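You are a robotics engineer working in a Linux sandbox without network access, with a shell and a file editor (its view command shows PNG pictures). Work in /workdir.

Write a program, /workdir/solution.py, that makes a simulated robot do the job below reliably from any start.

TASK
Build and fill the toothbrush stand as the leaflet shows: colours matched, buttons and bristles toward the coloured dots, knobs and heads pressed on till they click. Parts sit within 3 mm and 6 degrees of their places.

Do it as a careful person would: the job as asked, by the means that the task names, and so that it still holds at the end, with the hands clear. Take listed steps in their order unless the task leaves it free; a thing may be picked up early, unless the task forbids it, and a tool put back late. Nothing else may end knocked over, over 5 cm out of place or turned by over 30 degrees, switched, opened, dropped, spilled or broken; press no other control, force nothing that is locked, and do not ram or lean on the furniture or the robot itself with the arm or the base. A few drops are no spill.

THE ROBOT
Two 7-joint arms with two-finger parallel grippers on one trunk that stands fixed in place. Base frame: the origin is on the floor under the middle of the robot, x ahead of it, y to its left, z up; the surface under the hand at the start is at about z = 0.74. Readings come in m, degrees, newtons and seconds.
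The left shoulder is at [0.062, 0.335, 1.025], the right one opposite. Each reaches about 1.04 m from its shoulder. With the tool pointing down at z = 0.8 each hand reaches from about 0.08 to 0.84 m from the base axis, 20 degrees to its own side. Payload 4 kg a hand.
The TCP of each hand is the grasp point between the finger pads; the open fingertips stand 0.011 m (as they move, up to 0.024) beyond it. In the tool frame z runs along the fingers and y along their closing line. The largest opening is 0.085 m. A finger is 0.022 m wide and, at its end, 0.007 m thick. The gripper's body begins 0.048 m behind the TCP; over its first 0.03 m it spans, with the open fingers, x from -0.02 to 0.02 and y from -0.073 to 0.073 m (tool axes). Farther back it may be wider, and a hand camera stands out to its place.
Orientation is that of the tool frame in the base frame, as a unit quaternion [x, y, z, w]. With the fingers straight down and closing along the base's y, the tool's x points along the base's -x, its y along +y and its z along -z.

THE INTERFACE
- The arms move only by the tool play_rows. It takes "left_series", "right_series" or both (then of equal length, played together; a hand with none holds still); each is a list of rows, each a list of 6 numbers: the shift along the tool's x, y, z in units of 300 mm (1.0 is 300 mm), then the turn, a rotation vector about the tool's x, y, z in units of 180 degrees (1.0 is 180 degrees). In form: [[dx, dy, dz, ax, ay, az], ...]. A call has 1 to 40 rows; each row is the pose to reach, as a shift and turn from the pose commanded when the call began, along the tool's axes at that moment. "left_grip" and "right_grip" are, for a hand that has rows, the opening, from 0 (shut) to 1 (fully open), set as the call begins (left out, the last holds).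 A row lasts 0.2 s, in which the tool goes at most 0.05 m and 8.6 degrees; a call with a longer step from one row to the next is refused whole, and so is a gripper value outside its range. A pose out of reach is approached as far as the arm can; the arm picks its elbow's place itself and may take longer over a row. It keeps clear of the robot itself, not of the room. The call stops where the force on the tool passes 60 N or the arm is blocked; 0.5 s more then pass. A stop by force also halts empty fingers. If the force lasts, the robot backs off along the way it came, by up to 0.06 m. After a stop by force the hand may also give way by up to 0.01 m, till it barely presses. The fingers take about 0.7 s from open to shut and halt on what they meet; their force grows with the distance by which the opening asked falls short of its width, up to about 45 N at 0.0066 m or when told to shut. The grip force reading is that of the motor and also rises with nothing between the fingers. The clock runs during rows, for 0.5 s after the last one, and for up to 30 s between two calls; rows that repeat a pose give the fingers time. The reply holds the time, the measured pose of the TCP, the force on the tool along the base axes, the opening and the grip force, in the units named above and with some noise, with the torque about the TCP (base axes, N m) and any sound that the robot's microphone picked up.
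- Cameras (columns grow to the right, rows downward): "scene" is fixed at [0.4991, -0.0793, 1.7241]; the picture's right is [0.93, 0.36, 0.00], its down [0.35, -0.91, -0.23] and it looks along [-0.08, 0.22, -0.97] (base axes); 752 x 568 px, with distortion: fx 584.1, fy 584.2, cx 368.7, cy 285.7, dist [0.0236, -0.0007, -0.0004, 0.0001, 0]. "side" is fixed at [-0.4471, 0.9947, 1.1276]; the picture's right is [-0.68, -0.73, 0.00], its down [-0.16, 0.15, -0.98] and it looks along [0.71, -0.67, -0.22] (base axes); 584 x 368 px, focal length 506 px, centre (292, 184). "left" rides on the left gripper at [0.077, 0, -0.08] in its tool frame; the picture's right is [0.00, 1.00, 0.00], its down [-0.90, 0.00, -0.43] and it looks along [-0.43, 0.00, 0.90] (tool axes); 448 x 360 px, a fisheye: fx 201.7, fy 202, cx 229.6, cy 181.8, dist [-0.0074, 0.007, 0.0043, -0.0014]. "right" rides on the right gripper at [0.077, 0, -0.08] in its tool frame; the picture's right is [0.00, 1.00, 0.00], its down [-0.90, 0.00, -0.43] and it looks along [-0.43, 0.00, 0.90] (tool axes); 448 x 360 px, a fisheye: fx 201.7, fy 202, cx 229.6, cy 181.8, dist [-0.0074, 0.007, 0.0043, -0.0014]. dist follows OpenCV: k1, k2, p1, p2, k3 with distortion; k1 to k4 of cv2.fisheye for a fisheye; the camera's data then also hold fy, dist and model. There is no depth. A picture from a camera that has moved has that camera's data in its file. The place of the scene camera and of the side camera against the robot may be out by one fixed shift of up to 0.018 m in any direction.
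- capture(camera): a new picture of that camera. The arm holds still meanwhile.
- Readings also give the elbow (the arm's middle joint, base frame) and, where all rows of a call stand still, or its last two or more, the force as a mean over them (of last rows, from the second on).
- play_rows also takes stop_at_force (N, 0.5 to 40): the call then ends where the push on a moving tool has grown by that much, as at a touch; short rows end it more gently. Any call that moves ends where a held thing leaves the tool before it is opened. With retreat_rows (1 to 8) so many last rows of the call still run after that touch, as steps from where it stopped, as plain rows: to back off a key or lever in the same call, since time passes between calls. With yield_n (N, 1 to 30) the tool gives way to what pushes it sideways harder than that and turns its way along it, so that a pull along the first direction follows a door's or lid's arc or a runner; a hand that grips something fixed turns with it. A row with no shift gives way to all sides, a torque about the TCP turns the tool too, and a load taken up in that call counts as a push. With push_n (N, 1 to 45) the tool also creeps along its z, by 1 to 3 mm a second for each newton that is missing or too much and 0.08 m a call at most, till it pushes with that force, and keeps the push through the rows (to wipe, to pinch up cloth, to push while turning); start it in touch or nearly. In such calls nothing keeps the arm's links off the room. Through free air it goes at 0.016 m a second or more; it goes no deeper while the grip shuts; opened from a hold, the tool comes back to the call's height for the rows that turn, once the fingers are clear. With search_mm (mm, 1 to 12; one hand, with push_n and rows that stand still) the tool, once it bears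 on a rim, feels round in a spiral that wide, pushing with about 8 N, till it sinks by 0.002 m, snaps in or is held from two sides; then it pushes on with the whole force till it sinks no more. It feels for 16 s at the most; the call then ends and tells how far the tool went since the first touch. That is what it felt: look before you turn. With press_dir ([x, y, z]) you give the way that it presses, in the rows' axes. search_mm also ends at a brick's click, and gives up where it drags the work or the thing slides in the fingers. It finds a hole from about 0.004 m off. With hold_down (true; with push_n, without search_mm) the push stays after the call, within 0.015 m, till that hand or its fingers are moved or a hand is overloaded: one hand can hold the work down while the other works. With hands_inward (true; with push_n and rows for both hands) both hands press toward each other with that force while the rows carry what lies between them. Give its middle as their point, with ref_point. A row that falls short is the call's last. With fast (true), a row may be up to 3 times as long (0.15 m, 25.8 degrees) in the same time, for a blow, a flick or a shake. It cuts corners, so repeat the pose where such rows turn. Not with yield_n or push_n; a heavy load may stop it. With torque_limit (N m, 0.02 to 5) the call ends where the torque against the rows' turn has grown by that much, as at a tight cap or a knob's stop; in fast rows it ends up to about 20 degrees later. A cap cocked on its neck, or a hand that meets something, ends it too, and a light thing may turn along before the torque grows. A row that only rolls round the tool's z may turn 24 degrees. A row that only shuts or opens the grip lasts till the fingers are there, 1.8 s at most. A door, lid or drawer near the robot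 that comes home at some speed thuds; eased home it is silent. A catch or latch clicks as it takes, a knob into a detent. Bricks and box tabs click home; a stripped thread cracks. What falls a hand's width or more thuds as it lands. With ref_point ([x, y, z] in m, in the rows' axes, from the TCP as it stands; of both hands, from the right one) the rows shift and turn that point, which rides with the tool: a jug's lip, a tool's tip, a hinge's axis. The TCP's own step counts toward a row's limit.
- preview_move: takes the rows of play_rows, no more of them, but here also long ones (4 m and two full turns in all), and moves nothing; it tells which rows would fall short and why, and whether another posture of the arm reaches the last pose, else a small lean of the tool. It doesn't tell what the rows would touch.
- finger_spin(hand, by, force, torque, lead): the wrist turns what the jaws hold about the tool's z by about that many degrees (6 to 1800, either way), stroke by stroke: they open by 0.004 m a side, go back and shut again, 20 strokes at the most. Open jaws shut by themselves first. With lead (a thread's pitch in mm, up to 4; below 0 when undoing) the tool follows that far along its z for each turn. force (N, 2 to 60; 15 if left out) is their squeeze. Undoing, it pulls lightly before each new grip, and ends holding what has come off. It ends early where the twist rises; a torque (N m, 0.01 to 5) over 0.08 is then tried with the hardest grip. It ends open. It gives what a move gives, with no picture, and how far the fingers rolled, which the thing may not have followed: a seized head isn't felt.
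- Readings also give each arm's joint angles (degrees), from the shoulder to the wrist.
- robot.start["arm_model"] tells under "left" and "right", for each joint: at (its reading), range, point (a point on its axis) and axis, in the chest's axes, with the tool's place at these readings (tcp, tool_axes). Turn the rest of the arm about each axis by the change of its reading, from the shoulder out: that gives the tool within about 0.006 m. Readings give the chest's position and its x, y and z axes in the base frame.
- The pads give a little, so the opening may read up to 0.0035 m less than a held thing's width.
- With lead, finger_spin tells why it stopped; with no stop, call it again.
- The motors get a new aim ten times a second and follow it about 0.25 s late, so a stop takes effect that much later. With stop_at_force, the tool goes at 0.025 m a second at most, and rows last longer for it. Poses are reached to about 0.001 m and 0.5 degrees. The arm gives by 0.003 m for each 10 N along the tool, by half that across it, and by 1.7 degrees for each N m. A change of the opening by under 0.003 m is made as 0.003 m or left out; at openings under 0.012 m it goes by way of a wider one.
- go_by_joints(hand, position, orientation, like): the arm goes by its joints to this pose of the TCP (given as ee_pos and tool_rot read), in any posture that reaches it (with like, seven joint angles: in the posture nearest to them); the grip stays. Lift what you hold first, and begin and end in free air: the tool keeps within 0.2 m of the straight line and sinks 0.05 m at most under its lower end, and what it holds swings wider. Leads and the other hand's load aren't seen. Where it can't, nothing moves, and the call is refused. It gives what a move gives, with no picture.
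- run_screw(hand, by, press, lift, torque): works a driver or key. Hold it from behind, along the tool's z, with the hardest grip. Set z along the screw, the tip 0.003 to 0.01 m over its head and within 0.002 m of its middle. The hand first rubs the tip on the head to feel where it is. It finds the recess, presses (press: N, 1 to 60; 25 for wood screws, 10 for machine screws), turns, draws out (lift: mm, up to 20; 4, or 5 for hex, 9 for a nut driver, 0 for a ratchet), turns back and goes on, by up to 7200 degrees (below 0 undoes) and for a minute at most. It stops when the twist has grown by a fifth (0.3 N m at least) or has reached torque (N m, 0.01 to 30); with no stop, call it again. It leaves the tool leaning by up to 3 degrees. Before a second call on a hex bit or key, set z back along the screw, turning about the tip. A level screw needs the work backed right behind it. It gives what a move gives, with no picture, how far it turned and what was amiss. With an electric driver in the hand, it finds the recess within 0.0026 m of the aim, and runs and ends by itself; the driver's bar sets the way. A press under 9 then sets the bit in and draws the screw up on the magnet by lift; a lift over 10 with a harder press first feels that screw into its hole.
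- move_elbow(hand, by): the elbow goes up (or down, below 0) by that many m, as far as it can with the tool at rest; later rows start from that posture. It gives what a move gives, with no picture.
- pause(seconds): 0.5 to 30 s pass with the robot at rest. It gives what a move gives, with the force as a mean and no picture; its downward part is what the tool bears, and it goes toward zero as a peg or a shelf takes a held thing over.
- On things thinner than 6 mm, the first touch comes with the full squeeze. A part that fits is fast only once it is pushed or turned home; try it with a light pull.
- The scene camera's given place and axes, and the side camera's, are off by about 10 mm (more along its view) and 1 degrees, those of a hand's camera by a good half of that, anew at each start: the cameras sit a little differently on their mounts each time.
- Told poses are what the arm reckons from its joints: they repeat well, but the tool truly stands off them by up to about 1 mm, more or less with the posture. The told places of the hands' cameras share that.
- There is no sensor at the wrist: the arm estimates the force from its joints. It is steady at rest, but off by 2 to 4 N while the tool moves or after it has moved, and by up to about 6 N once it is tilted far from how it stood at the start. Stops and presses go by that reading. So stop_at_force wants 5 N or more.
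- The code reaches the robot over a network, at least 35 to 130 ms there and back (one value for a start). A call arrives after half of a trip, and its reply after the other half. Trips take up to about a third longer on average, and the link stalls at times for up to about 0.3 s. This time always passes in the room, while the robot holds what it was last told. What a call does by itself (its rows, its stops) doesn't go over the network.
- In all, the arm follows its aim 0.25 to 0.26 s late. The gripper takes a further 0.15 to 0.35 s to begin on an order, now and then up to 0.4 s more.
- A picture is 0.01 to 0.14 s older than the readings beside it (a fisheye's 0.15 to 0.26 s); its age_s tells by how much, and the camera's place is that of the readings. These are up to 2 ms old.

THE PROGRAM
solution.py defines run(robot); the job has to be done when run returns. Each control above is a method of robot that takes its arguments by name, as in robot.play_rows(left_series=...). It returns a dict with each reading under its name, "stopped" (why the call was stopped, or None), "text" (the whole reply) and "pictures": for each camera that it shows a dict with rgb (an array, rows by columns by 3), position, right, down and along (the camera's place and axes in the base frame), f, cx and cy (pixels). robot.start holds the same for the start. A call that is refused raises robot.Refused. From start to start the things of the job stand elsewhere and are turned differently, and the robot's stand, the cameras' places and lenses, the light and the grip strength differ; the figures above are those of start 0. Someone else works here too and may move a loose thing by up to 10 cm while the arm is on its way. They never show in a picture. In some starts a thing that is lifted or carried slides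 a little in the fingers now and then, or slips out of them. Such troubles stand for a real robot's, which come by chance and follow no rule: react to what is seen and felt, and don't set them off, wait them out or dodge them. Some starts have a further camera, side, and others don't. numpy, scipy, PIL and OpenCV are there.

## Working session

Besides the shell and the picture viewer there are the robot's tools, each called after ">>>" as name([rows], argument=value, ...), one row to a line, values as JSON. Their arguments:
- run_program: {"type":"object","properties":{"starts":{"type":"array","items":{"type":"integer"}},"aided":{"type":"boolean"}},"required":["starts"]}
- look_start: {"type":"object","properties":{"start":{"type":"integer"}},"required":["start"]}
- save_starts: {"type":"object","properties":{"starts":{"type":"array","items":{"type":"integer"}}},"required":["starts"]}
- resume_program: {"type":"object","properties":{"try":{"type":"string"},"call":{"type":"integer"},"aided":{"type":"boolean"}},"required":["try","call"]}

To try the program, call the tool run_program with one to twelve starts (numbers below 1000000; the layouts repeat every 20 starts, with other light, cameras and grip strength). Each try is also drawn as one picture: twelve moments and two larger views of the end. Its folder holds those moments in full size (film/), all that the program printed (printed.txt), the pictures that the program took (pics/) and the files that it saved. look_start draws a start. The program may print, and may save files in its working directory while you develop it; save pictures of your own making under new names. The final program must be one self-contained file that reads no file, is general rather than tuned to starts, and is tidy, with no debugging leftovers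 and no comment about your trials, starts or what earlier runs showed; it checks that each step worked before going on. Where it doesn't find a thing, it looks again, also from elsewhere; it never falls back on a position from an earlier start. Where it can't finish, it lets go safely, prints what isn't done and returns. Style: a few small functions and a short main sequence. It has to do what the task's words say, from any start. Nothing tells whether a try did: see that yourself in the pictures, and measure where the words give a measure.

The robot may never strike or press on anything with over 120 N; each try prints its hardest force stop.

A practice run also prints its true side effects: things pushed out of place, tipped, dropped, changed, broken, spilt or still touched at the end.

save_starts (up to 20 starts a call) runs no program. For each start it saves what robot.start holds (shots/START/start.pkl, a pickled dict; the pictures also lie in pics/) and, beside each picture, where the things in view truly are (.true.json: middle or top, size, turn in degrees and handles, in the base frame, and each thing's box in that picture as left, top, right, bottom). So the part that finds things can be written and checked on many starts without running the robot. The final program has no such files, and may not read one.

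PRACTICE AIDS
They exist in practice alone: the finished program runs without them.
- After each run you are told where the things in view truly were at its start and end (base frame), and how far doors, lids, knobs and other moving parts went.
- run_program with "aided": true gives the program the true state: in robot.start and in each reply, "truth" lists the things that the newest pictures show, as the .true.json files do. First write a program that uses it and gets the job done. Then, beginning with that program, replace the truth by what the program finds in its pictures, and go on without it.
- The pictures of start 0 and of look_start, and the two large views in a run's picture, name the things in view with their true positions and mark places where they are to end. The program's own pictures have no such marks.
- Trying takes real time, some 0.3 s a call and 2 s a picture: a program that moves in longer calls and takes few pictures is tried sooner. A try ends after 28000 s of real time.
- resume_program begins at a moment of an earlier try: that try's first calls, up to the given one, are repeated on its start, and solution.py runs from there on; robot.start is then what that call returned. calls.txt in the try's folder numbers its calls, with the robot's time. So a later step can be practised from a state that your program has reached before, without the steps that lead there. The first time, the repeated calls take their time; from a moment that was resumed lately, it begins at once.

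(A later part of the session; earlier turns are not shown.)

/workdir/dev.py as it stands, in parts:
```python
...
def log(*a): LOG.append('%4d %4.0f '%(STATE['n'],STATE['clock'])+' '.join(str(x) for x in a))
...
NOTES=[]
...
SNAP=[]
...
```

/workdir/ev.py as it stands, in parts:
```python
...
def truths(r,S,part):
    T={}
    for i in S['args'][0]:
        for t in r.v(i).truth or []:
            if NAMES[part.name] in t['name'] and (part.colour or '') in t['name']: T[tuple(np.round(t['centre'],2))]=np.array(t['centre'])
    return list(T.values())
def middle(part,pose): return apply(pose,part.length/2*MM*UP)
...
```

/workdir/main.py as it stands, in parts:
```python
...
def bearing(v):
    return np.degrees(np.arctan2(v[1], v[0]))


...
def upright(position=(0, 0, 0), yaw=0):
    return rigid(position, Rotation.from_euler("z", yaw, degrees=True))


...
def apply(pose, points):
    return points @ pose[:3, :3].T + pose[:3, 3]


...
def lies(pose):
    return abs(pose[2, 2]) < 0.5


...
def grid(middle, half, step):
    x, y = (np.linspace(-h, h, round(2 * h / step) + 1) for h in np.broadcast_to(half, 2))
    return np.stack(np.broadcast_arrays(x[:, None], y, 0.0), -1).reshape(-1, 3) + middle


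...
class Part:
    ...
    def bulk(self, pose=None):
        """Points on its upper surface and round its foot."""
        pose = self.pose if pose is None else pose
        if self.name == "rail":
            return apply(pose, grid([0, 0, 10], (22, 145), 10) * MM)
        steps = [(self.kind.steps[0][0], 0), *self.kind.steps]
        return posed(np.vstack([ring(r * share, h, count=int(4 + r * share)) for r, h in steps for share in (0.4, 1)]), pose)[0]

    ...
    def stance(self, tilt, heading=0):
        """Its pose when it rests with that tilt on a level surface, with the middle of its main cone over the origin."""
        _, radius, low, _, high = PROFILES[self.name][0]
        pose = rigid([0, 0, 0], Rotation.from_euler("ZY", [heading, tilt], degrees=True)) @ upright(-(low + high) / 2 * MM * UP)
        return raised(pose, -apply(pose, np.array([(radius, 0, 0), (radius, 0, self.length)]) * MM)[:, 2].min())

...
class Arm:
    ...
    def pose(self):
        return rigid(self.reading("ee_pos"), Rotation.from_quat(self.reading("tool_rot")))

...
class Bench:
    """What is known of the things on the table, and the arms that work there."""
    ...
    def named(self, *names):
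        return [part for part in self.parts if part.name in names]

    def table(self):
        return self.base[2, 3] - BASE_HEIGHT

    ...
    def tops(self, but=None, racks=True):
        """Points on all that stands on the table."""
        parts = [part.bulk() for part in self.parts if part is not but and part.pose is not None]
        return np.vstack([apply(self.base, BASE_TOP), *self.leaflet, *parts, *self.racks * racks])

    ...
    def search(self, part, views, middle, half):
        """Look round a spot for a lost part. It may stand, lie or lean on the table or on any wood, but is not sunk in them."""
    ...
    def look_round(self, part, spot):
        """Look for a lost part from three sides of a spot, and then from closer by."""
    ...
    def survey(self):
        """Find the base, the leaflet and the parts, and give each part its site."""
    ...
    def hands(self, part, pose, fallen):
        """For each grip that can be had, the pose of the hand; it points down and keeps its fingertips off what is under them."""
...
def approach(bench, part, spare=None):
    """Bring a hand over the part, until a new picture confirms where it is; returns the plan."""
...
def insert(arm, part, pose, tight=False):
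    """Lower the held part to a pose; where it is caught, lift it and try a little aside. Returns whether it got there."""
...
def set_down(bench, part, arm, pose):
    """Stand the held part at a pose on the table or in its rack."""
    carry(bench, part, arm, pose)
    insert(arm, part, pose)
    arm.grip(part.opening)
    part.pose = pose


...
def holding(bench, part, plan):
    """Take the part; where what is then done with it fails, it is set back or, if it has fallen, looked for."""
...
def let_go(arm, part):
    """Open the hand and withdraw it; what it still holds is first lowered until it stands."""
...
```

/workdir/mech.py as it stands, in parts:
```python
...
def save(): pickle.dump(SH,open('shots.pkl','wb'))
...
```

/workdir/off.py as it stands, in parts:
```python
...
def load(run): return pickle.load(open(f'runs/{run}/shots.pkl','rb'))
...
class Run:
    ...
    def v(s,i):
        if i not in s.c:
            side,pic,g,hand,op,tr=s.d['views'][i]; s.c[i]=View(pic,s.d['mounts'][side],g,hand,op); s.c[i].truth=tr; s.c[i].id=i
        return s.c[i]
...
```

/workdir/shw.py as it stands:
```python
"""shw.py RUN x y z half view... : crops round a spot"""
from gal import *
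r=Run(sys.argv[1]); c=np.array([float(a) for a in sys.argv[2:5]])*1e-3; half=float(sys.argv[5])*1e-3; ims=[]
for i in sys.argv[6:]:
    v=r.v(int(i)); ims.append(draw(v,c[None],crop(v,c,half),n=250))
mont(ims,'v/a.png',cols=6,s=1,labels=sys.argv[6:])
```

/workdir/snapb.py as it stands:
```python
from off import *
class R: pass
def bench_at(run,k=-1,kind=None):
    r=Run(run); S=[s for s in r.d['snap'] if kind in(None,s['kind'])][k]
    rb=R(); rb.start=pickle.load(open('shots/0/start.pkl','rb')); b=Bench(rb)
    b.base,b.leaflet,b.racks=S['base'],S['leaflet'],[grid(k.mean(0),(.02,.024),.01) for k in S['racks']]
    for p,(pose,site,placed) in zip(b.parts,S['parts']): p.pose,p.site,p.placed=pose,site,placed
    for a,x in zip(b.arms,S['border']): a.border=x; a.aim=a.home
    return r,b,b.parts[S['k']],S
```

View /workdir/v/a.png

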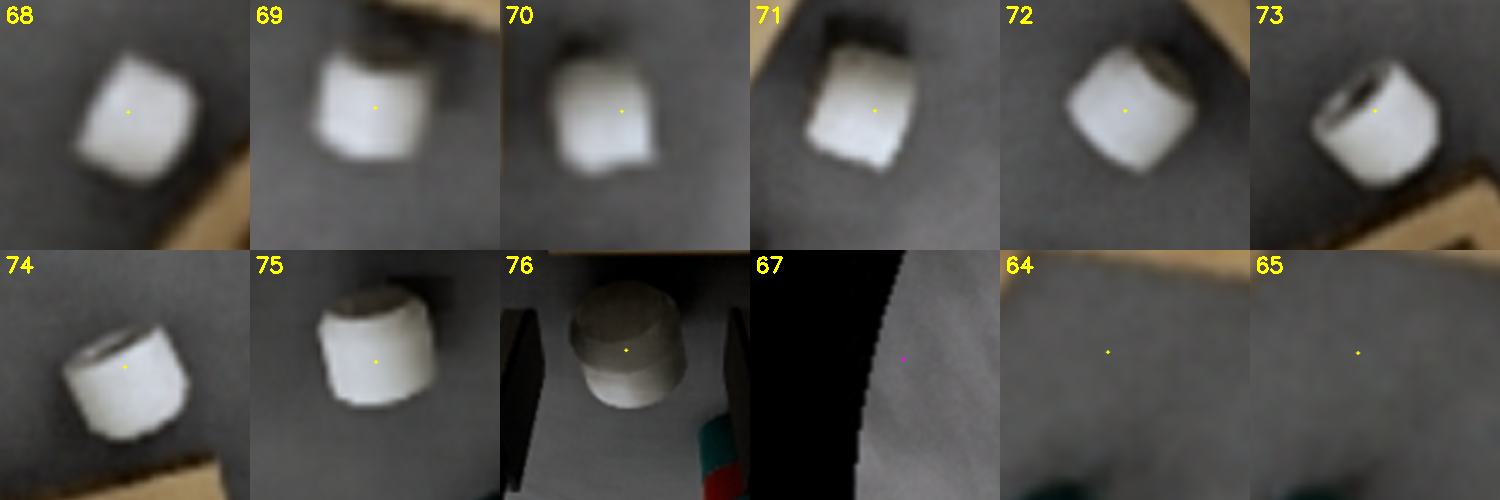

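```bash
cd /workdir; cat t67.py ev.py gal.py; cat evp.py | head -40
```

```text
from snapb import *
import sys
R=pickle.load(open('cases.pkl','rb'))
F=main.fallen
def fallen(views,part,guesses):
    out=[]
    for g in guesses:
        c=list(F(views,part,[g])); mid=lambda p:(apply(p,part.length/2*MM*UP)*1e3).round()
        sc=rate(views,part.fallen_probes(tilt_of(g)),ORIGIN,g,part.name not in('post','rail'))[0]
        per=[tuple(np.round(np.ravel(contrast(v,part.fallen_probes(tilt_of(g)),g[None],part.name not in('post','rail'))),2).tolist()) for v in views]
        if c and c[0][0]>.6 or norm(mid(g)*1e-3-T)<.02: print('   guess',mid(g),'tilt %.0f head %.0f sc %.2f'%(np.degrees(np.arccos(g[2,2])),bearing(g[:3,2]),sc),per,[(round(m,2),mid(p)) for m,p in c])
        out+=c
    return out
main.fallen=fallen
for a in sys.argv[1:]:
    x=R[int(a)]; r,b,part,S=bench_at(x['run'],x['k'],'search'); ids,mid,half=S['args']; T=x['T'][0]; print(a,part,(T*1e3).round(),'mid',(mid*1e3).round())
    b.search(part,[r.v(i) for i in ids],mid,.2)
"""score the look_round searches of aided runs: ev.py [-o] [kinds] -> cases.pkl"""
from snapb import *
import sys,glob,os
from multiprocessing import Pool
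NAMES={'post':'square post','rail':'brush rail','knob':'post knob','cup':'drip cup','handle':'toothbrush handle','head':'head','beaker':'rinsing beaker','timer':'sand timer','tube':'toothpaste'}
def cases(pat=os.environ.get('PAT','runs/03[4-9]_start*')):
    out=[]
    for d in sorted(glob.glob(pat)):
        if not os.path.exists(d+'/dev.pkl'): continue
        r=Run(d[5:]); S=[s for s in r.d['snap'] if s['kind']=='search']
        if r.d['views'][-1][5] is None: continue
        out+=[(d[5:],k,r.d['parts'][s['k']][0]) for k,s in enumerate(S) if len(s['args'][0])==3]
    return out
def truths(r,S,part):
    T={}
    for i in S['args'][0]:
        for t in r.v(i).truth or []:
            if NAMES[part.name] in t['name'] and (part.colour or '') in t['name']: T[tuple(np.round(t['centre'],2))]=np.array(t['centre'])
    return list(T.values())
def middle(part,pose): return apply(pose,part.length/2*MM*UP)
def one(c):
    run,k,name=c; r,b,part,S=bench_at(run,k,'search'); ids,mid,half=S['args']; t=time.time()
    T=truths(r,S,part); others=[middle(p,p.pose) for p in b.named(name) if p is not part and p.pose is not None]
    T=[x for x in T if all(norm(x-o)>.012 for o in others)]
    pose=b.search(part,[r.v(i) for i in ids],mid,HALF or half)
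    return dict(run=run,k=k,name=name,pose=pose,T=T,mid=mid,t=time.time()-t,m=None if pose is None else middle(part,pose))
HALF=float(os.environ.get('HALF',0))
def show(R):
    ok=bad=miss=out=0
    for n,x in enumerate(R):
        T=sorted(x['T'],key=lambda t:norm(t-(x['m'] if x['m'] is not None else x['mid'])[:3]) if x['m'] is not None else norm(t[:2]-x['mid'][:2]))
        far=not T or abs(T[0][:2]-x['mid'][:2]).max()>(HALF or .13)+.01
        e=None if x['m'] is None or not T else norm(T[0]-x['m'])*1e3
        tag='ok' if e is not None and e<7 else 'BAD' if x['m'] is not None else 'out' if far else 'MISS'
        ok+=tag=='ok';bad+=tag=='BAD';miss+=tag=='MISS';out+=tag=='out'; x['tag']=tag
        if tag not in('ok','out') or '-v' in sys.argv: print(n,x['run'][-2:],x['k'],x['name'],tag,'true',T and (T[0]*1e3).round().astype(int),'found',None if x['m'] is None else ((x['m']*1e3).round().astype(int),int(np.degrees(np.arccos(np.clip(x['pose'][2,2],-1,1))))),'far'*bool(far),'%.0fs'%x['t'])
    print('ok',ok,'bad',bad,'miss',miss,'out',out,'mean t %.1f'%np.mean([x['t'] for x in R]))
if __name__=='__main__':
    cv2.setNumThreads(1)
    kinds=[a for a in sys.argv[1:] if a in KINDS]
    C=[c for c in cases() if not kinds or c[2] in kinds]
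    with Pool(2) as p: R=p.map(one,C,1)
    show(R); pickle.dump(R,open('cases.pkl','wb'))
"""gallery of look_round searches: gal.py run:call ..."""
from snapb import *
import sys
def snap_at(run,call):
    r=Run(run); ks=[i for i,s in enumerate(x for x in r.d['snap'] if x['kind']=='search') if s['n']>=call and len(s['args'][0])==3]
    return bench_at(run,ks[0],'search')
def crop(v,mid,half=.15,n=330):
    uv=v.project(np.array([[mid[0],mid[1],.76]]))[0]; rad=half/norm(v.eye-[mid[0],mid[1],.76])*200
    return (uv[0]-rad,uv[1]-rad,2*rad)
if __name__=='__main__':
    ims=[];lab=[]
    for a in sys.argv[1:]:
        run,call=a.split(':'); r,b,part,S=snap_at(run,int(call)); ids,mid,half=S['args']
        for i in ids: ims.append(draw(r.v(i),np.array([[mid[0],mid[1],.76]]),crop(r.v(i),mid),n=330)); lab.append(a[-9:]+' '+part.name)
    mont(ims,'v/a.png',cols=6,s=1,labels=lab)
"""which of the found poses can be planned"""
from snapb import *
import sys
from multiprocessing import Pool
def one(n):
    x=R[n]; r,b,part,S=bench_at(x['run'],x['k'],'search'); part.pose=x['pose']; t=time.time()
    how='direct' if b.plan(part,part.pose) else None
    if not how:
        p=b.spare_place(part); how=p is not None and 'spare%d'%tilt_of(p)
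    if not how: how='WAY' if b.way_out(part) else 'NONE'
    return n,x['name'],(x['m']*1e3).round().astype(int),int(np.degrees(np.arccos(np.clip(x['pose'][2,2],-1,1)))),how,time.time()-t
R=pickle.load(open(os.environ.get('CASES','cases.pkl') if (os:=__import__('os')) else 0,'rb'))
if __name__=='__main__':
    N=[int(a) for a in sys.argv[1:]] or [n for n,x in enumerate(R) if x['pose'] is not None]
    with Pool(2) as p: O=p.map(one,N,1)
    from collections import Counter
    for o in O:
        if o[4] in('WAY','NONE') or sys.argv[1:]: print(*o[:5],'%.0fs'%o[5])
    print(Counter(o[4] for o in O),'t %.1f'%np.mean([o[5] for o in O]))
```

```bash
cd /workdir; PAT='runs/03[4-9]_start*' OMP_NUM_THREADS=1 python ev.py knob cup -v
```

```text
0 71 3 knob BAD true [438 -81 758] found (array([438, -81, 767]), 0)  1s
1 72 3 knob BAD true [] found (array([ 507, -200,  750]), 175) far 1s
2 73 0 cup ok true [453 128 767] found (array([452, 128, 765]), 92)  1s
3 73 1 cup ok true [454 127 767] found (array([454, 128, 765]), 91)  2s
4 73 2 cup ok true [456 128 767] found (array([457, 128, 765]), 85)  1s
5 74 3 knob ok true [ 620 -191  750] found (array([ 619, -192,  750]), 174)  1s
6 75 3 knob ok true [ 554 -178  770] found (array([ 555, -177,  771]), 0)  1s
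7 76 3 knob MISS true [414 -36 796] found None  0s
8 77 3 knob ok true [ 570 -253  750] found (array([ 571, -253,  750]), 0)  1s
9 80 0 knob ok true [622 -25 754] found (array([622, -25, 753]), 145)  1s
10 80 2 knob ok true [ 561 -441  750] found (array([ 561, -441,  751]), 177)  1s
11 80 4 knob ok true [ 559 -319  750] found (array([ 560, -319,  750]), 177)  2s
12 80 6 knob ok true [ 560 -443  750] found (array([ 560, -443,  750]), 178)  2s
13 80 8 knob ok true [ 561 -322  750] found (array([ 561, -322,  750]), 177)  1s
14 80 10 knob ok true [ 565 -434  750] found (array([ 565, -434,  750]), 178)  2s
15 80 12 knob ok true [ 560 -320  750] found (array([ 560, -320,  750]), 176)  2s
16 80 14 knob ok true [ 559 -440  750] found (array([ 559, -441,  750]), 176)  1s
17 80 16 knob ok true [ 560 -321  750] found (array([ 560, -322,  750]), 176)  2s
18 80 18 knob ok true [ 559 -438  750] found (array([ 559, -439,  750]), 178)  2s
19 81 0 knob ok true [ 523 -293  754] found (array([ 523, -292,  754]), 0)  1s
20 81 2 knob ok true [ 369 -223  750] found (array([ 369, -223,  751]), 0)  2s
21 82 0 cup ok true [388  51 774] found (array([387,  50, 773]), 108)  2s
22 82 2 cup ok true [388  51 774] found (array([388,  50, 774]), 111)  2s
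23 82 4 cup ok true [560 118 759] found (array([560, 118, 759]), 88)  1s
24 82 6 cup ok true [321 439 751] found (array([321, 438, 750]), 0)  1s
25 83 0 cup ok true [439 158 771] found (array([439, 157, 771]), 0)  1s
26 90 0 cup ok true [380 263 751] found (array([379, 265, 747]), 170)  1s
27 91 2 knob ok true [ 410 -205  753] found (array([ 407, -204,  754]), 0)  1s
ok 25 bad 2 miss 1 out 0 mean t 1.4
```

```bash
cd /workdir; grep -n "search purple handle\|view .*" runs/038_start92/log.txt | awk '$2>=783 && $2<=830' | head -30; grep "search red head\|view" runs/038_start92/log.txt | awk '$1>=1184 && $1<=1215'; grep "search post\|view" runs/038_start93/log.txt | awk '$1>=195 && $1<=225'
```

```text
1266: 788 1362   view 154 left
1268: 791 1368   view 155 left
1270: 794 1374   view 156 left
1283: 794 1374   search purple handle None
1290: 802 1396   view 157 left
1292: 805 1402   view 158 left
1294: 808 1407   view 159 left
1307: 808 1407   search purple handle None
1315: 816 1419   view 160 left
1317: 819 1422   view 161 left
1319: 822 1425   view 162 left
1321: 825 1428   view 163 left
1337: 825 1428   search purple handle [550.2 321.1 760.6][17.9 24.  -2.9]
1341: 830 1437   view 164 left
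1191 2016   view 246 right
1194 2022   view 247 right
1197 2028   view 248 right
1197 2028   search red head [ 482.3 -228.3  745.3][  89.1   87.4 -179.8]
1202 2034   view 249 right
1205 2040   view 250 right
1208 2045   view 251 right
1208 2045   search red head [ 486.6 -226.9  746.6][ 87.6  89.3 179.8]
1215 2086   view 252 right
 202  312   view 42 right
 205  318   view 43 right
 208  324   view 44 right
 208  324   search post [ 462.3 -150.   748.9][-94.3  89.8  -0.9]
 213  332   view 45 right
 216  338   view 46 right
 219  343   view 47 right
 219  343   search post [ 462.2 -149.7  749.5][-96.4  89.7  -2.9]
```

```bash
cd /workdir; python shw.py 038_start92 570 330 800 130 154 155 156 157 164 165; cp v/a.png v/a1.png; python shw.py 038_start92 485 -200 750 100 246 247 248 249 250 251; cp v/a.png v/a2.png; python shw.py 038_start93 460 -190 750 120 42 43 44 45 46 47; python -c "
from PIL import Image
import numpy as np
Image.fromarray(np.vstack([np.array(Image.open('v/'+f).convert('RGB')) for f in ('a1.png','a2.png','a.png')])).save('v/b.png')"
```

```text
(no output)
```

View /workdir/v/b.png

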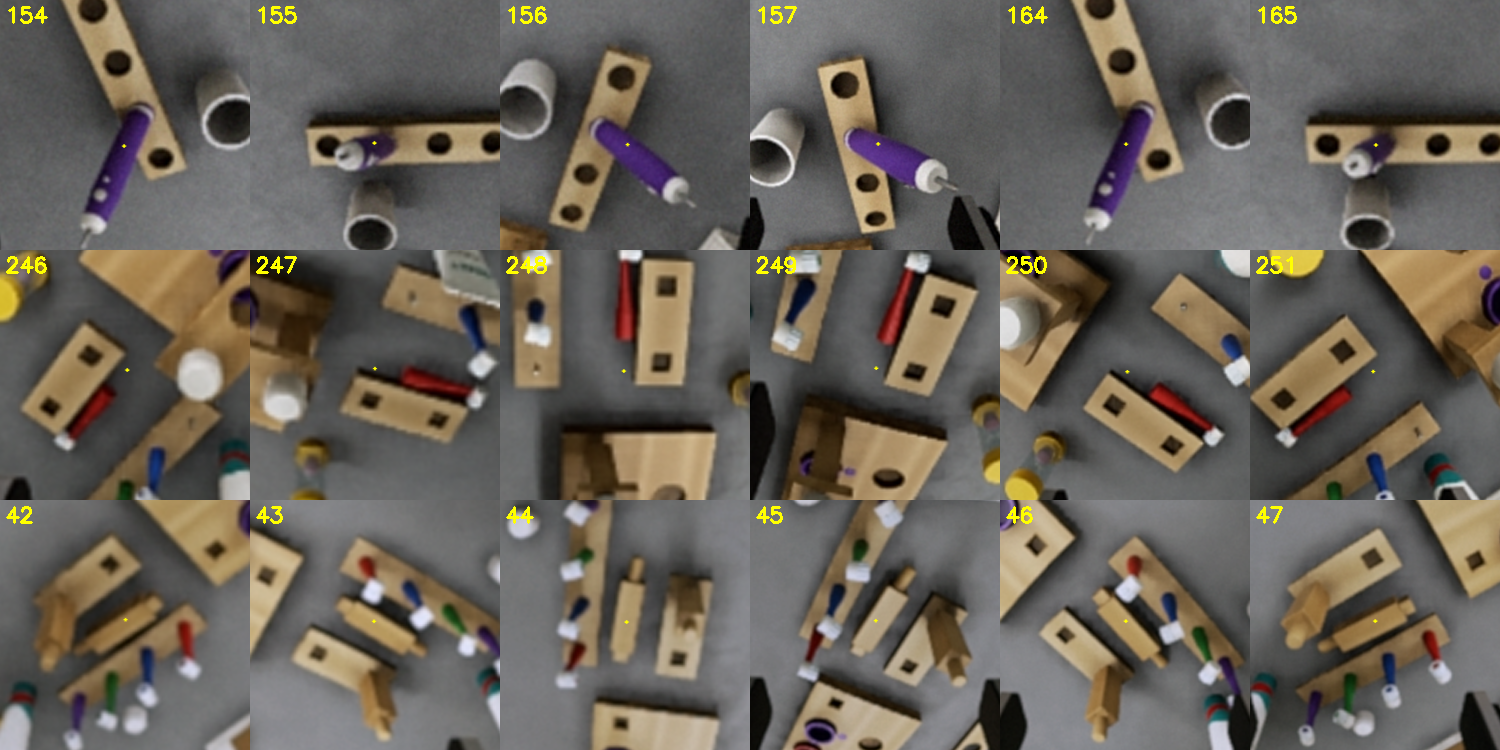

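```bash
cd /workdir; ./lg 038_start92 783 880 | grep -v "fit standing\|go_b\|view" | cut -c1-170 | head -80
```

```text
 783 1356 l play {'left_grip': 0.0} [ 548.6 319.8 1022. ] F [-1.2 1. -0.4] w0.0 g30 q3467 [-11. 77. 77. 142.] 
 783 1356 TROUBLE in put DROP
 785 1358 l play {'left_grip': 1.0} [ 548.7 319.5 1060.1] F [-0.8 0.8 1.4] w84.8 g0 q3467 [-12. 72. 83. 142.] 
 794 1374 search purple handle None
 798 1388 l play {'left_grip': 1.0} [ 380.4 400.3 1100.2] F [-1.2 1.8 0.2] w84.8 g0 q3467 [ 10. 94. 84. 123.] 
 808 1407 search purple handle None
 808 1407 PRINT purple handle: DROP
 809 1409 l play {'left_grip': 1.0} [515.1 281.9 940.4] F [ 0.5 -0.4 0.1] w84.8 g0 q3467 [-19. 93. 62. 116.] 
 813 1414 l play {'left_grip': 1.0} [ 380.4 400.2 1099.3] F [ 0.2 -0.1 -0.1] w84.8 g0 q3467 [ -3. 94. 84. 123.] 
 825 1428 fit fallen purple handle.fallen_outline [160, 161, 162, 163] sup 0.80 d [ 2. -0.6 -0.3] [-0.4 4. -1.3] -> [549.9 320.9 760.5] 17.5
 825 1428 fit fallen purple handle.fallen_outline [160, 161, 162, 163] sup 0.80 d [ 1.6 -0.8 -0.1] [-0.3 3.8 -1. ] -> [550.2 321.1 760.6] 17.9
 825 1428 fit fallen purple handle.fallen_outline [160, 161, 162, 163] sup 0.80 d [ 0.5 -0.6 1.9] [ 0. 1.7 -1.7] -> [549.8 320.9 760.6] 17.2
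 825 1428 search purple handle [550.2 321.1 760.6][17.9 24. -2.9]
 827 1434 l play {'left_grip': 1.0} [ 576.8 350.2 1080.4] F [-2.3 -0.7 -0.5] w84.8 g0 q3467 [-13. 68. 83. 154.] 
 836 1449 fit fallen purple handle.fallen_outline [164, 165, 166] sup 0.66 d [2.4 0.7 3.5] [-0.9 -0.6 -1.9] -> [548.3 319.2 759.8] 40.0
 836 1449 fit fallen purple handle.fallen_outline [164, 165, 166] sup 0.48 d [ 2.8 -2.7 -1.8] [-2.5 -2.5 -0.2] -> [483.2 348.7 791.1] 2.7
 836 1449 search purple handle [548.3 319.2 759.8][40. 24.5 4.4]
 840 1463 l play {'left_grip': 1.0} [ 380.4 400. 1099.8] F [-1.2 -0.6 0.2] w84.8 g0 q3467 [ 7. 95. 84. 123.] 
 850 1482 search purple handle None
 854 1489 r play {'right_grip': 1.0} [ 380. -400.3 1100. ] F [ 0.1 0.2 -2.9] w85.3 g0 q3467 [ -1. 94. 83. 123.] 
 866 1502 fit fallen purple handle.fallen_outline [170, 171, 172, 173] sup 0.90 d [ -1.4 -10.1 2.7] [-10.8 2.5 3.1] -> [552.2 330.8 758.6] 24.4
 866 1502 fit fallen purple handle.fallen_outline [170, 171, 172, 173] sup 0.82 d [ -2.1 -13.1 4.6] [-7.5 3. 2. ] -> [554.7 336.5 756.3] 23.5
 866 1502 fit fallen purple handle.fallen_outline [170, 171, 172, 173] sup 0.87 d [ 2.3 14.5 -9.2] [-9.2 2.2 3.1] -> [551.1 326.3 762.1] 24.8
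 866 1502 fit fallen purple handle.fallen_outline [170, 171, 172, 173] sup 0.90 d [ 0.8 -4.4 0.1] [-12.2 0.9 3.7] -> [552.2 330.1 759.3] 25.1
 866 1502 fit fallen purple handle.fallen_outline [170, 171, 172, 173] sup 0.88 d [-3.8 -3.4 1. ] [-2.1 3.7 0.7] -> [546.1 318.6 761.4] 56.3
 866 1502 fit fallen purple handle.fallen_outline [170, 171, 172, 173] sup 0.69 d [ 0.6 -1.2 1.2] [0. 5.1 1.4] -> [552.8 310.3 792.2] 24.7
 866 1502 fit fallen purple handle.fallen_outline [170, 171, 172, 173] sup 0.61 d [-1.7 -2.9 6.8] [-0. 7.8 2.6] -> [559.8 323.8 796.1] 43.5
 866 1502 fit fallen purple handle.fallen_outline [170, 171, 172, 173] sup 0.58 d [-2.1 -3.3 3.4] [-0. 5.2 0.6] -> [553.3 317.6 783.8] 23.7
 866 1502 search purple handle [552.2 330.1 759.3][25.1 21. 3.8]
 870 1510 l play {'left_grip': 1.0} [ 380.2 399.9 1099.9] F [-0.7 0. 0. ] w84.8 g0 q3467 [ -2. 94. 83. 122.] 
 879 1525 search purple handle None
```

```bash
cd /workdir; cat >> dev.py <<'EOF'

def laying(name,tilts):
    """practice only: lay a part down in several ways and record the pictures of the search"""
    def run(robot):
        b=M.Bench(robot); b.survey(); rng=np.random.default_rng(int(1e4*abs(STATE['seed'])))
        spots=M.grid([.44,0,b.table()],(.16,.44),.02)
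        for part in b.named(name):
            STATE['part']=str(part)
            for tilt in tilts:
                tree=M.cKDTree(b.tops(part)[:,:2]); n=0; hands=M.Part.grips
                M.Part.grips=lambda s,f:hands(s,True)
                try:
                    for s in rng.permutation(spots):
                        place=M.upright(s)@part.stance(tilt,rng.uniform(0,360))
                        if tree.query(part.bulk(place)[:,:2])[0].min()<.025: continue
                        n+=1
                        if n>25 or b.plan(part,part.pose,place): break
                    if n>25: log('CANNOT'); continue
                    plan=M.approach(b,part,place)
                    with M.holding(b,part,plan): M.set_down(b,part,plan.arm,place@M.upright(yaw=plan.turn))
                    NOTES[-1:]=['LAID %s/%d'%((place[:3,3]*1e3).round().astype(int),tilt)]; log(NOTES[-1]); k=len(SNAP)
                    b.look_round(part,place[:3,3]+np.r_[rng.normal(0,.03,2),0])
                    for s in SNAP[k:]: s['true']=place
                    if part.pose is None or part.pose[:3,2]@place[:3,2]<.9:
                        NOTES.append('WRONG'); mid=M.apply(place,np.array([0,0,.01])); T=[np.array(t['centre']) for t in STATE['truth'] if name in t['name']]
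                        d=min(T,key=lambda t:M.norm(t-mid))-mid if T else np.zeros(3); part.pose=M.upright(d*[1,1,0])@place
                except M.Trouble as e: log('LAYING',e); M.let_go(b.active,part); break
                finally: M.Part.grips=hands
                part.tried=[]
    M.run=run
EOF
cat > solution.py <<'EOF'
import sys; sys.path.insert(0,'/workdir')
import dev
dev.laying('knob',[90,90,180,90,0])
run=dev.run
EOF
```

```text
(no output)
```

>>> run_program(starts=[94,95,96], aided=true)

```text
start 94: the program ran to its end; ended at 506 s after 303 calls; force stops 0; side effects: pressed on partition with the arm or base; picture: runs/039_start94/film.png
truly, at the start (base frame, m): square post middle [0.455, -0.209, 0.796], turned -90.0 degrees; square post middle [0.455, -0.271, 0.796], turned -90.0 degrees; brush rail middle [0.292, 0.039, 0.745], turned 99.0 degrees; blue drip cup middle [0.393, 0.245, 0.751], turned 25.0 degrees; blue toothbrush handle middle [0.55, 0.263, 0.824], turned -78.0 degrees; green drip cup middle [0.734, 0.311, 0.751], turned 99.0 degrees; green toothbrush handle middle [0.55, 0.379, 0.824], turned -115.0 degrees; red drip cup middle [0.287, 0.305, 0.751], turned 24.0 degrees; red toothbrush handle middle [0.55, 0.205, 0.824], turned -60.0 degrees; purple drip cup middle [0.584, 0.075, 0.751], turned -116.0 degrees; purple toothbrush handle middle [0.55, 0.321, 0.824], turned -98.0 degrees; rinsing beaker middle [0.419, 0.387, 0.776], turned 99.0 degrees; mint toothpaste middle [0.639, -0.217, 0.795], turned -169.0 degrees; sand timer middle [0.286, -0.32, 0.78], turned -162.0 degrees; post knob middle [0.661, -0.35, 0.75], turned -104.0 degrees; post knob middle [0.473, -0.451, 0.75], turned -60.0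 degrees
truly, at the end (base frame, m): square post middle [0.455, -0.209, 0.796], turned -90.0 degrees; square post middle [0.455, -0.271, 0.796], turned -90.0 degrees; brush rail middle [0.292, 0.039, 0.745], turned 99.0 degrees; blue drip cup middle [0.393, 0.245, 0.751], turned 25.0 degrees; blue toothbrush handle middle [0.55, 0.263, 0.824], turned -78.0 degrees; green drip cup middle [0.734, 0.311, 0.751], turned 99.0 degrees; green toothbrush handle middle [0.55, 0.379, 0.824], turned -115.0 degrees; red drip cup middle [0.287, 0.305, 0.751], turned 24.0 degrees; red toothbrush handle middle [0.55, 0.205, 0.824], turned -60.0 degrees; purple drip cup middle [0.584, 0.075, 0.751], turned -116.0 degrees; purple toothbrush handle middle [0.55, 0.321, 0.824], turned -98.0 degrees; rinsing beaker middle [0.419, 0.387, 0.776], turned 99.0 degrees; mint toothpaste middle [0.639, -0.217, 0.795], turned -169.0 degrees; sand timer middle [0.285, -0.32, 0.78], turned -162.0 degrees; post knob middle [0.299, -0.162, 0.753], turned 75.0 degrees; post knob middle [0.313, -0.352, 0.753], turned 128.0 degrees
cpu 52 clock 506 placed 0 LAID [328 -354 754]/90 [314 -350 745]/0 [313 -350 745]/0 WRONG | knob@169:something is in the fi 2pecks LAID [509 -441 754]/90 [506 -437 745]/0 [505 -438 746]/0 WRONG LAID [369 84 754]/90 [359 81 743]/0 [351 77 753]/90 WRONG LAID [309 -162 754]/90 [300 -161 743]/0 [300 -161 745]/0 WRONG

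start 95: the program ran to its end; ended at 197 s after 128 calls; force stops 0; side effects: tb knob0 on the floor; picture: runs/039_start95/film.png
truly, at the start (base frame, m): square post middle [0.505, -0.259, 0.796], turned -90.0 degrees; square post middle [0.505, -0.321, 0.796], turned -90.0 degrees; brush rail middle [0.365, -0.103, 0.745], turned -87.0 degrees; blue drip cup middle [0.485, 0.407, 0.751], turned -115.0 degrees; blue toothbrush handle middle [0.6, 0.213, 0.824], turned -78.0 degrees; green drip cup middle [0.732, 0.202, 0.751], turned 134.0 degrees; green toothbrush handle middle [0.6, 0.329, 0.824], turned -115.0 degrees; red drip cup middle [0.511, 0.215, 0.751], turned -122.0 degrees; red toothbrush handle middle [0.6, 0.155, 0.824], turned -60.0 degrees; purple drip cup middle [0.461, 0.327, 0.751], turned -26.0 degrees; purple toothbrush handle middle [0.6, 0.271, 0.824], turned -98.0 degrees; rinsing beaker middle [0.366, 0.147, 0.776], turned -108.0 degrees; mint toothpaste middle [0.72, -0.43, 0.795], turned 124.0 degrees; sand timer middle [0.518, -0.393, 0.78], turned 61.0 degrees; post knob middle [0.459, -0.402, 0.75], turned 93.0 degrees; post knob middle [0.444, -0.245, 0.75], turned 172.0 degrees
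truly, at the end (base frame, m): square post middle [0.505, -0.259, 0.796], turned -90.0 degrees; square post middle [0.505, -0.321, 0.796], turned -90.0 degrees; brush rail middle [0.365, -0.103, 0.745], turned -87.0 degrees; blue drip cup middle [0.485, 0.407, 0.751], turned -115.0 degrees; blue toothbrush handle middle [0.6, 0.213, 0.824], turned -78.0 degrees; green drip cup middle [0.732, 0.202, 0.751], turned 134.0 degrees; green toothbrush handle middle [0.6, 0.329, 0.824], turned -115.0 degrees; red drip cup middle [0.511, 0.215, 0.751], turned -122.0 degrees; red toothbrush handle middle [0.6, 0.155, 0.824], turned -60.0 degrees; purple drip cup middle [0.461, 0.327, 0.751], turned -26.0 degrees; purple toothbrush handle middle [0.6, 0.271, 0.824], turned -98.0 degrees; rinsing beaker middle [0.366, 0.147, 0.776], turned -108.0 degrees; mint toothpaste middle [0.72, -0.43, 0.795], turned 124.0 degrees; sand timer middle [0.518, -0.393, 0.78], turned 61.0 degrees; post knob middle [0.144, -0.209, 0.01], turned 134.0 degrees; post knob middle [0.444, -0.245, 0.75], turned 172.0 degrees
cpu 88 clock 197 placed 0 LAID [274 -267 755]/90 None WRONG

start 96: the program ran to its end; ended at 608 s after 303 calls; force stops 0; side effects: none; picture: runs/039_start96/film.png
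truly, at the start (base frame, m): square post middle [0.405, -0.209, 0.796], turned -90.0 degrees; square post middle [0.405, -0.271, 0.796], turned -90.0 degrees; brush rail middle [0.25, 0.052, 0.745], turned -92.0 degrees; blue drip cup middle [0.371, 0.306, 0.751], turned -64.0 degrees; blue toothbrush handle middle [0.5, 0.263, 0.824], turned -78.0 degrees; green drip cup middle [0.618, 0.275, 0.751], turned -60.0 degrees; green toothbrush handle middle [0.5, 0.379, 0.824], turned -115.0 degrees; red drip cup middle [0.642, 0.373, 0.751], turned 171.0 degrees; red toothbrush handle middle [0.5, 0.205, 0.824], turned -60.0 degrees; purple drip cup middle [0.475, 0.459, 0.751], turned -154.0 degrees; purple toothbrush handle middle [0.5, 0.321, 0.824], turned -98.0 degrees; rinsing beaker middle [0.302, 0.396, 0.776], turned 41.0 degrees; mint toothpaste middle [0.348, -0.437, 0.795], turned -26.0 degrees; sand timer middle [0.571, -0.232, 0.78], turned -150.0 degrees; post knob middle [0.374, -0.322, 0.75], turned 114.0 degrees; post knob middle [0.598, -0.391, 0.75], turned 122.0 degrees
truly, at the end (base frame, m): square post middle [0.405, -0.209, 0.796], turned -90.0 degrees; square post middle [0.405, -0.271, 0.796], turned -90.0 degrees; brush rail middle [0.25, 0.052, 0.745], turned -92.0 degrees; blue drip cup middle [0.371, 0.306, 0.751], turned -64.0 degrees; blue toothbrush handle middle [0.5, 0.263, 0.824], turned -78.0 degrees; green drip cup middle [0.618, 0.275, 0.751], turned -60.0 degrees; green toothbrush handle middle [0.5, 0.379, 0.824], turned -115.0 degrees; red drip cup middle [0.642, 0.373, 0.751], turned 171.0 degrees; red toothbrush handle middle [0.5, 0.205, 0.824], turned -60.0 degrees; purple drip cup middle [0.475, 0.459, 0.751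], turned -154.0 degrees; purple toothbrush handle middle [0.5, 0.321, 0.824], turned -98.0 degrees; rinsing beaker middle [0.302, 0.396, 0.776], turned 41.0 degrees; mint toothpaste middle [0.348, -0.437, 0.795], turned -26.0 degrees; sand timer middle [0.571, -0.232, 0.78], turned -150.0 degrees; post knob middle [0.562, 0.06, 0.75], turned 6.0 degrees; post knob middle [0.379, 0.219, 0.75], turned -22.0 degrees
cpu 81 clock 608 placed 0 LAID [416 -412 755]/90 [412 -420 745]/0 [412 -421 745]/0 WRONG LAID [275 248 755]/90 [287 245 744]/0 [287 245 743]/0 WRONG | knob@190:slid LAID [426 393 755]/90 [419 399 745]/0 [419 399 744]/0 WRONG LAID [380 220 742]/0 [380 219 739]/0 [379 219 740]/0 LAID [560 60 742]/0 [561 60 741]/0
```

```bash
cd /workdir; cat snapb.py; cat > t70.py <<'EOF'
"""knob/cup candidates in recorded searches"""
from snapb import *
import sys,glob
from multiprocessing import Pool
import ev
def cases(name):
    out=[]
    for d in sorted(glob.glob('runs/03[4-9]_start*')+glob.glob('runs/04*_start*')):
        try: r=Run(d[5:])
        except Exception: continue
        if r.d['views'][-1][5] is None: continue
        S=[s for s in r.d['snap'] if s['kind']=='search']
        out+=[(d[5:],k) for k,s in enumerate(S) if len(s['args'][0])==6 and r.d['parts'][s['k']][0]==name]
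    return out
def one(c):
    r,b,part,S=bench_at(*c,'search'); ids,mid,half=S['args']; C=[]
    L=main.likeliest
    main.likeliest=lambda ch:(C.extend(ch),L(ch))[1]
    pose=b.search(part,[r.v(i) for i in ids],mid,half); main.likeliest=L
    T=ev.truths(r,S,part); T=sorted(T,key=lambda t:norm(t[:2]-mid[:2]))[:1]
    d=lambda p:'%d/%d'%(np.degrees(np.arccos(np.clip(p[2,2],-1,1))),bearing(p[:3,2]) if lies(p) else 0)
    out=[]
    for m,p in sorted(C,key=lambda c:-c[0]):
        if not any(q[:3,2]@p[:3,2]>.9 for _,q in out): out.append((m,p))
    return '%s %d true %s %s | '%(c[0][-2:],c[1],T and (T[0]*1e3).round().astype(int),d(S['true']) if 'true' in S else '')+'  '.join('%.2f %s z%.0f'%(m,d(p),ev.middle(part,p)[2]*1e3) for m,p in out[:4])
if __name__=='__main__':
    cv2.setNumThreads(1)
    with Pool(2) as p: print('\n'.join(p.map(one,cases(sys.argv[1]),1)))
EOF
OMP_NUM_THREADS=1 python t70.py knob; ./lg 039_start94 150 172 all | cut -c1-200 | grep -v "fit " | tail -20
```

```text
from off import *
class R: pass
def bench_at(run,k=-1,kind=None):
    r=Run(run); S=[s for s in r.d['snap'] if kind in(None,s['kind'])][k]
    rb=R(); rb.start=pickle.load(open('shots/0/start.pkl','rb')); b=Bench(rb)
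    b.base,b.leaflet,b.racks=S['base'],S['leaflet'],[grid(k.mean(0),(.02,.024),.01) for k in S['racks']]
    for p,(pose,site,placed) in zip(b.parts,S['parts']): p.pose,p.site,p.placed=pose,site,placed
    for a,x in zip(b.arms,S['border']): a.border=x; a.aim=a.home
    return r,b,b.parts[S['k']],S
80 1 true [622 -25 754]  | 1.35 144/0 z753  1.16 0/0 z755  0.90 56/0 z756  0.89 84/-94 z755
80 3 true [ 561 -441  750]  | 1.36 177/0 z751  1.26 0/0 z756  0.96 104/117 z757  0.94 84/36 z756
80 5 true [ 559 -319  750]  | 1.36 178/0 z750  1.12 0/0 z756  0.95 83/88 z755  0.93 77/-32 z757
80 7 true [ 560 -443  750]  | 1.34 176/0 z750  1.25 0/0 z757  0.93 85/15 z757  0.91 102/95 z755
80 9 true [ 561 -322  750]  | 1.34 178/0 z750  1.10 0/0 z748  0.95 82/-31 z756  0.93 93/-97 z755
80 11 true [ 565 -434  750]  | 1.35 177/0 z750  1.24 0/0 z756  0.96 105/-136 z757  0.93 103/11 z754
80 13 true [ 560 -320  750]  | 1.35 177/0 z751  1.27 0/0 z757  0.92 92/-67 z755  0.92 99/20 z756
80 15 true [ 559 -440  750]  | 1.36 176/0 z751  1.22 0/0 z757  0.97 84/-174 z755  0.97 123/0 z760
80 17 true [ 560 -321  750]  | 1.34 177/0 z750  1.08 0/0 z750  0.96 95/15 z755  0.96 80/-164 z755
80 19 true [ 559 -438  750]  | 1.31 178/0 z750  1.22 0/0 z757  0.95 77/-170 z756  0.94 112/130 z758
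81 1 true [ 523 -293  754]  | 1.21 0/0 z754  0.91 92/51 z753  0.86 72/-61 z752  0.80 78/-119 z758
81 3 true [ 369 -223  750]  | 1.39 0/0 z752  0.89 66/179 z754  0.89 111/-2 z752  0.87 60/-36 z752
91 3 true [ 410 -205  753]  | 1.14 0/0 z754  1.12 102/12 z752  1.10 83/-167 z752  1.00 60/-179 z755
94 1 true [ 313 -352  753] 89/-143 | 1.24 0/0 z755  1.03 84/35 z753  1.01 95/-144 z752  0.80 107/132 z754
94 3 true [ 503 -438  753] 90/176 | 1.25 0/0 z756  1.14 93/-4 z753  1.12 82/174 z754
94 5 true [358  79 753] 90/-154 | 1.16 87/25 z753  1.15 0/0 z755  1.15 89/-154 z753  0.85 88/131 z753
94 7 true [ 299 -162  753] 89/165 | 1.27 0/0 z755  1.19 92/165 z752  1.12 70/-12 z754
95 1 true [ 144 -209   10] 89/49 | 
96 1 true [ 413 -422  753] 89/-63 | 1.26 0/0 z755  1.12 75/115 z754  1.10 99/-63 z754  0.86 48/0 z757
96 3 true [287 244 753] 89/-54 | 1.23 0/0 z754  1.13 90/-55 z753  1.11 92/123 z753  0.84 66/-74 z755
96 5 true [418 401 753] 90/129 | 1.20 0/0 z755  1.12 88/130 z753  1.12 90/-49 z753  0.88 95/-134 z753
96 7 true [379 219 750] 0/0 | 1.37 0/0 z750  0.91 96/125 z747  0.90 82/-55 z747  0.82 72/-96 z749
96 9 true [562  60 750] 0/0 | 1.42 0/0 z752  0.82 105/-30 z751  0.81 74/161 z752  0.75 65/-55 z753
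 160 234 plan knob right grip [-143. -5.] key 0 -95 turn 0 tilt 90 > (90, array([588., -15., 754.]))
 160 234 plan knob right grip [-143. -5.] key 0 -95 turn 0 tilt 90 > (90, array([588., -15., 754.]))
 161 238 r play [ 315.9 -349.7 899.9] F [-0.7 0.5 0.2] w85.3 g0 q3467 [-10. 128. 47. 33.] 
 162 240 r play {'right_grip': 0.518} [ 315.8 -349.7 899.9] F [-1.1 0.7 0.1] w44.0 g0 q3467 [-11. 128. 47. 32.] 
 164 241 view 41 right
 164 241 plan knob right grip [-143. -5.] key 0 -95 turn 0 tilt 90 > (90, array([588., -15., 754.]))
 165 242 r play [ 316.8 -347.8 900. ] F [-1.4 1.2 -1.1] w44.0 g0 q3467 [-11. 128. 47. 32.] 
 166 243 r play {'right_grip': 0.518} [ 316.8 -347.8 900. ] F [-1.3 1.2 -1.1] w44.0 g0 q3467 [-11. 128. 47. 32.] 
 167 244 r play [ 316.8 -347.8 900. ] F [-1.3 1.1 -1. ] w44.0 g0 q3467 [-11. 128. 47. 32.] 
 168 248 r play {'stop_at_force': 7} [ 317.3 -347.8 841.2] F [0.6 0.9 0.5] w44.0 g0 q3467 [ -9. 133. 33. 27.] ['stopped in row 13 (right hand): TOUCH']
 168 248 gap 69.5
 169 248 r play {'stop_at_force': 7} [ 317.7 -347.7 841.1] F [1.1 0.9 0.1] w44.0 g0 q3467 [ -9. 133. 33. 27.] ['stopped in row 2 (right hand): TOUCH']
 169 248 gap 69.4
 169 248 TROUBLE in take something is in the fingers' way
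 169 248 LAYING something is in the fingers' way
 170 250 r play {'right_grip': 0.659} [ 316.3 -347.7 841.1] F [ 0.7 1.2 -0.7] w55.9 g0 q3467 [ -9. 134. 33. 27.] 
 171 251 r play [ 315. -348.4 1060.2] F [-1.3 2. -0.9] w55.9 g0 q3467 [-10. 108. 80. 38.] 
 172 256 r go_b [ 380.2 -399.8 1099.9] F [-2.1 0.6 -1.4] w55.9 g0 q3467 [ -2. 94. 84. 122.] 
 172 256 plan knob right grip [-300. -45.] key 60 -45 turn -75 tilt 0 > (90, array([ 509., -441., 754.]))
 172 256 plan knob right grip [-300. -45.] key 60 -45 turn -75 tilt 0 > (90, array([ 509., -441., 754.]))
```

```bash
cd /workdir; grep -n "timer" runs/039_start94/log.txt | cut -c1-200 | head; ./lg 039_start94 172 200 all | cut -c1-200 | grep -v "fit " | head -40; python - <<'EOF'
import pickle
d=pickle.load(open('/workdir/runs/039_start94/dev.pkl','rb'))
for p in d['parts']: print(p[0],p[1],None if p[2] is None else (p[2][:3,3]*1e3).round())
EOF
```

```text
 172 256 r go_b [ 380.2 -399.8 1099.9] F [-2.1 0.6 -1.4] w55.9 g0 q3467 [ -2. 94. 84. 122.] 
 172 256 plan knob right grip [-300. -45.] key 60 -45 turn -75 tilt 0 > (90, array([ 509., -441., 754.]))
 172 256 plan knob right grip [-300. -45.] key 60 -45 turn -75 tilt 0 > (90, array([ 509., -441., 754.]))
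 173 261 r play [ 525.7 -378.8 993.4] F [-1.1 1.1 -0.1] w55.9 g0 q3467 [ 13. 58. 104. 1.] 
 174 265 r play [ 654.2 -359.4 900.6] F [-0.2 1.1 -1.6] w55.9 g0 q3467 [ 19. 87. 68. -56.] 
 175 266 r play {'right_grip': 0.518} [ 654. -359.7 899.9] F [ 0. 1.5 -1.9] w44.0 g0 q3467 [ 19. 87. 68. -56.] 
 177 267 view 42 right
 177 267 plan knob right grip [-300. -45.] key 60 -45 turn -75 tilt 0 > (90, array([ 509., -441., 754.]))
 178 270 r play [ 655.4 -361.2 901. ] F [ 0.9 1.6 -0.2] w44.0 g0 q3467 [ 19. 87. 69. -55.] 
 179 270 r play {'right_grip': 0.518} [ 654.7 -361.6 900.3] F [ 1. 1.8 -0.5] w44.0 g0 q3467 [ 19. 87. 69. -55.] 
 180 272 r play [ 654.7 -361.8 900. ] F [ 2. -0.7 -0.8] w44.0 g0 q3467 [ 19. 87. 68. -56.] 
 181 275 r play {'stop_at_force': 7} [ 654.6 -361.9 830.3] F [ 0.7 0.8 -0.4] w44.0 g0 q3467 [ 17. 88. 64. -48.] 
 182 278 r play {'stop_at_force': 7} [ 654.7 -361.2 766.8] F [ 0.6 0.3 -2.1] w44.0 g0 q3467 [ 15. 88. 61. -41.] 
 182 278 gap -0.0
 184 280 view 43 right
 185 282 r play {'right_grip': 0.0} [ 654.7 -361.1 767.2] F [ 0.5 0.3 -2.2] w25.7 g45 q3467 [ 15. 88. 61. -41.] 
 186 286 r play [ 575.8 -398.3 898.3] F [ 0.3 2.1 -0.4] w25.7 g46 q3467 [ 27. 93. 55. -39.] 
 187 290 r play [ 482.7 -441.5 818.1] F [ 1.8 1.7 -2.9] w25.7 g45 q3467 [-52. 142. -34. 42.] 
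 189 291 view 44 right
 189 291 inhand [-1.8 -0.3 -1.5] [-0. 0.6 0. ]
 190 292 r play [ 484.3 -443.4 784.1] F [ 2.1 2.4 -1.2] w25.7 g46 q3467 [-48. 141. -38. 44.] ['the right upper arm leant on something, up to 32 N']
 191 295 r play {'stop_at_force': 7} [ 487.2 -451.1 775.3] F [ 0.4 3. -3. ] w25.7 g46 q3467 [-45. 141. -40. 44.] ['the right upper arm leant on something, up to 126 N', 'hardest press of base, trunk o
 191 295 gap 14.7
 192 295 r play [ 484.7 -441.8 779.6] F [ 2.2 3.3 -1.2] w25.7 g46 q3467 [-46. 141. -38. 42.] ['the right upper arm leant on something, up to 35 N', 'hardest press of base, trunk or arm so far: 125 N',
 193 298 r play {'stop_at_force': 7} [ 487.8 -449.7 767.7] F [ 1.2 1.8 -2.3] w25.7 g45 q3467 [-44. 140. -41. 42.] ['the right upper arm leant on something, up to 120 N', 'hardest press of base, trunk 
 193 298 gap 7.1
 194 300 r play {'right_grip': 0.518} [ 486.7 -450.1 768.7] F [ 1.7 3.2 -0.9] w44.3 g0 q3467 [-44. 141. -41. 42.] ['the right upper arm leant on something, up to 42 N', 'hardest press of base, trunk o
 194 300 LAID [ 509 -441 754]/90
 195 303 r play [ 487.9 -451.1 1058.8] F [ 2.1 2.5 -3.8] w44.3 g0 q3467 [-95. 122. 20. 26.] ['the right upper arm leant on something, up to 32 N', 'hardest press of base, trunk or arm so far: 125 N', 
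 196 304 r play {'right_grip': 1.0} [ 487.9 -451.2 1058.9] F [ 2.1 2.5 -3.8] w84.8 g0 q3467 [-95. 122. 20. 26.] ['hardest press of base, trunk or arm so far: 125 N', 'stops so far: 2']
 197 307 r play [ 489.8 -395. 1060. ] F [ 1. 1.4 -0.6] w84.8 g0 q3467 [-75. 89. 70. 40.] ['hardest press of base, trunk or arm so far: 125 N', 'stops so far: 2']
 198 310 r play [ 490.7 -337.8 1059.9] F [ 0.8 -0.2 -1.1] w84.8 g0 q3467 [-76. 82. 89. 65.] ['hardest press of base, trunk or arm so far: 125 N', 'stops so far: 2']
 199 311 pause ['hardest press of base, trunk or arm so far: 125 N', 'stops so far: 2']
 200 311 view 45 right
cup red [287. 305. 741.]
cup green [734. 311. 741.]
cup blue [392. 246. 741.]
cup purple [584.  75. 741.]
post None [ 455. -208.  745.]
post None [ 454. -269.  745.]
rail None [292.  40. 741.]
knob None [ 322. -344.  754.]
knob None [ 309. -165.  754.]
handle red [549. 205. 745.]
handle green [549. 380. 745.]
handle blue [549. 264. 745.]
handle purple [549. 322. 745.]
head red [ 554. -202.  750.]
head green [ 554. -298.  750.]
head blue [ 555. -250.  750.]
head purple [ 554. -346.  750.]
beaker None [418. 388. 741.]
timer None None
tube None [ 638. -216.  741.]
```

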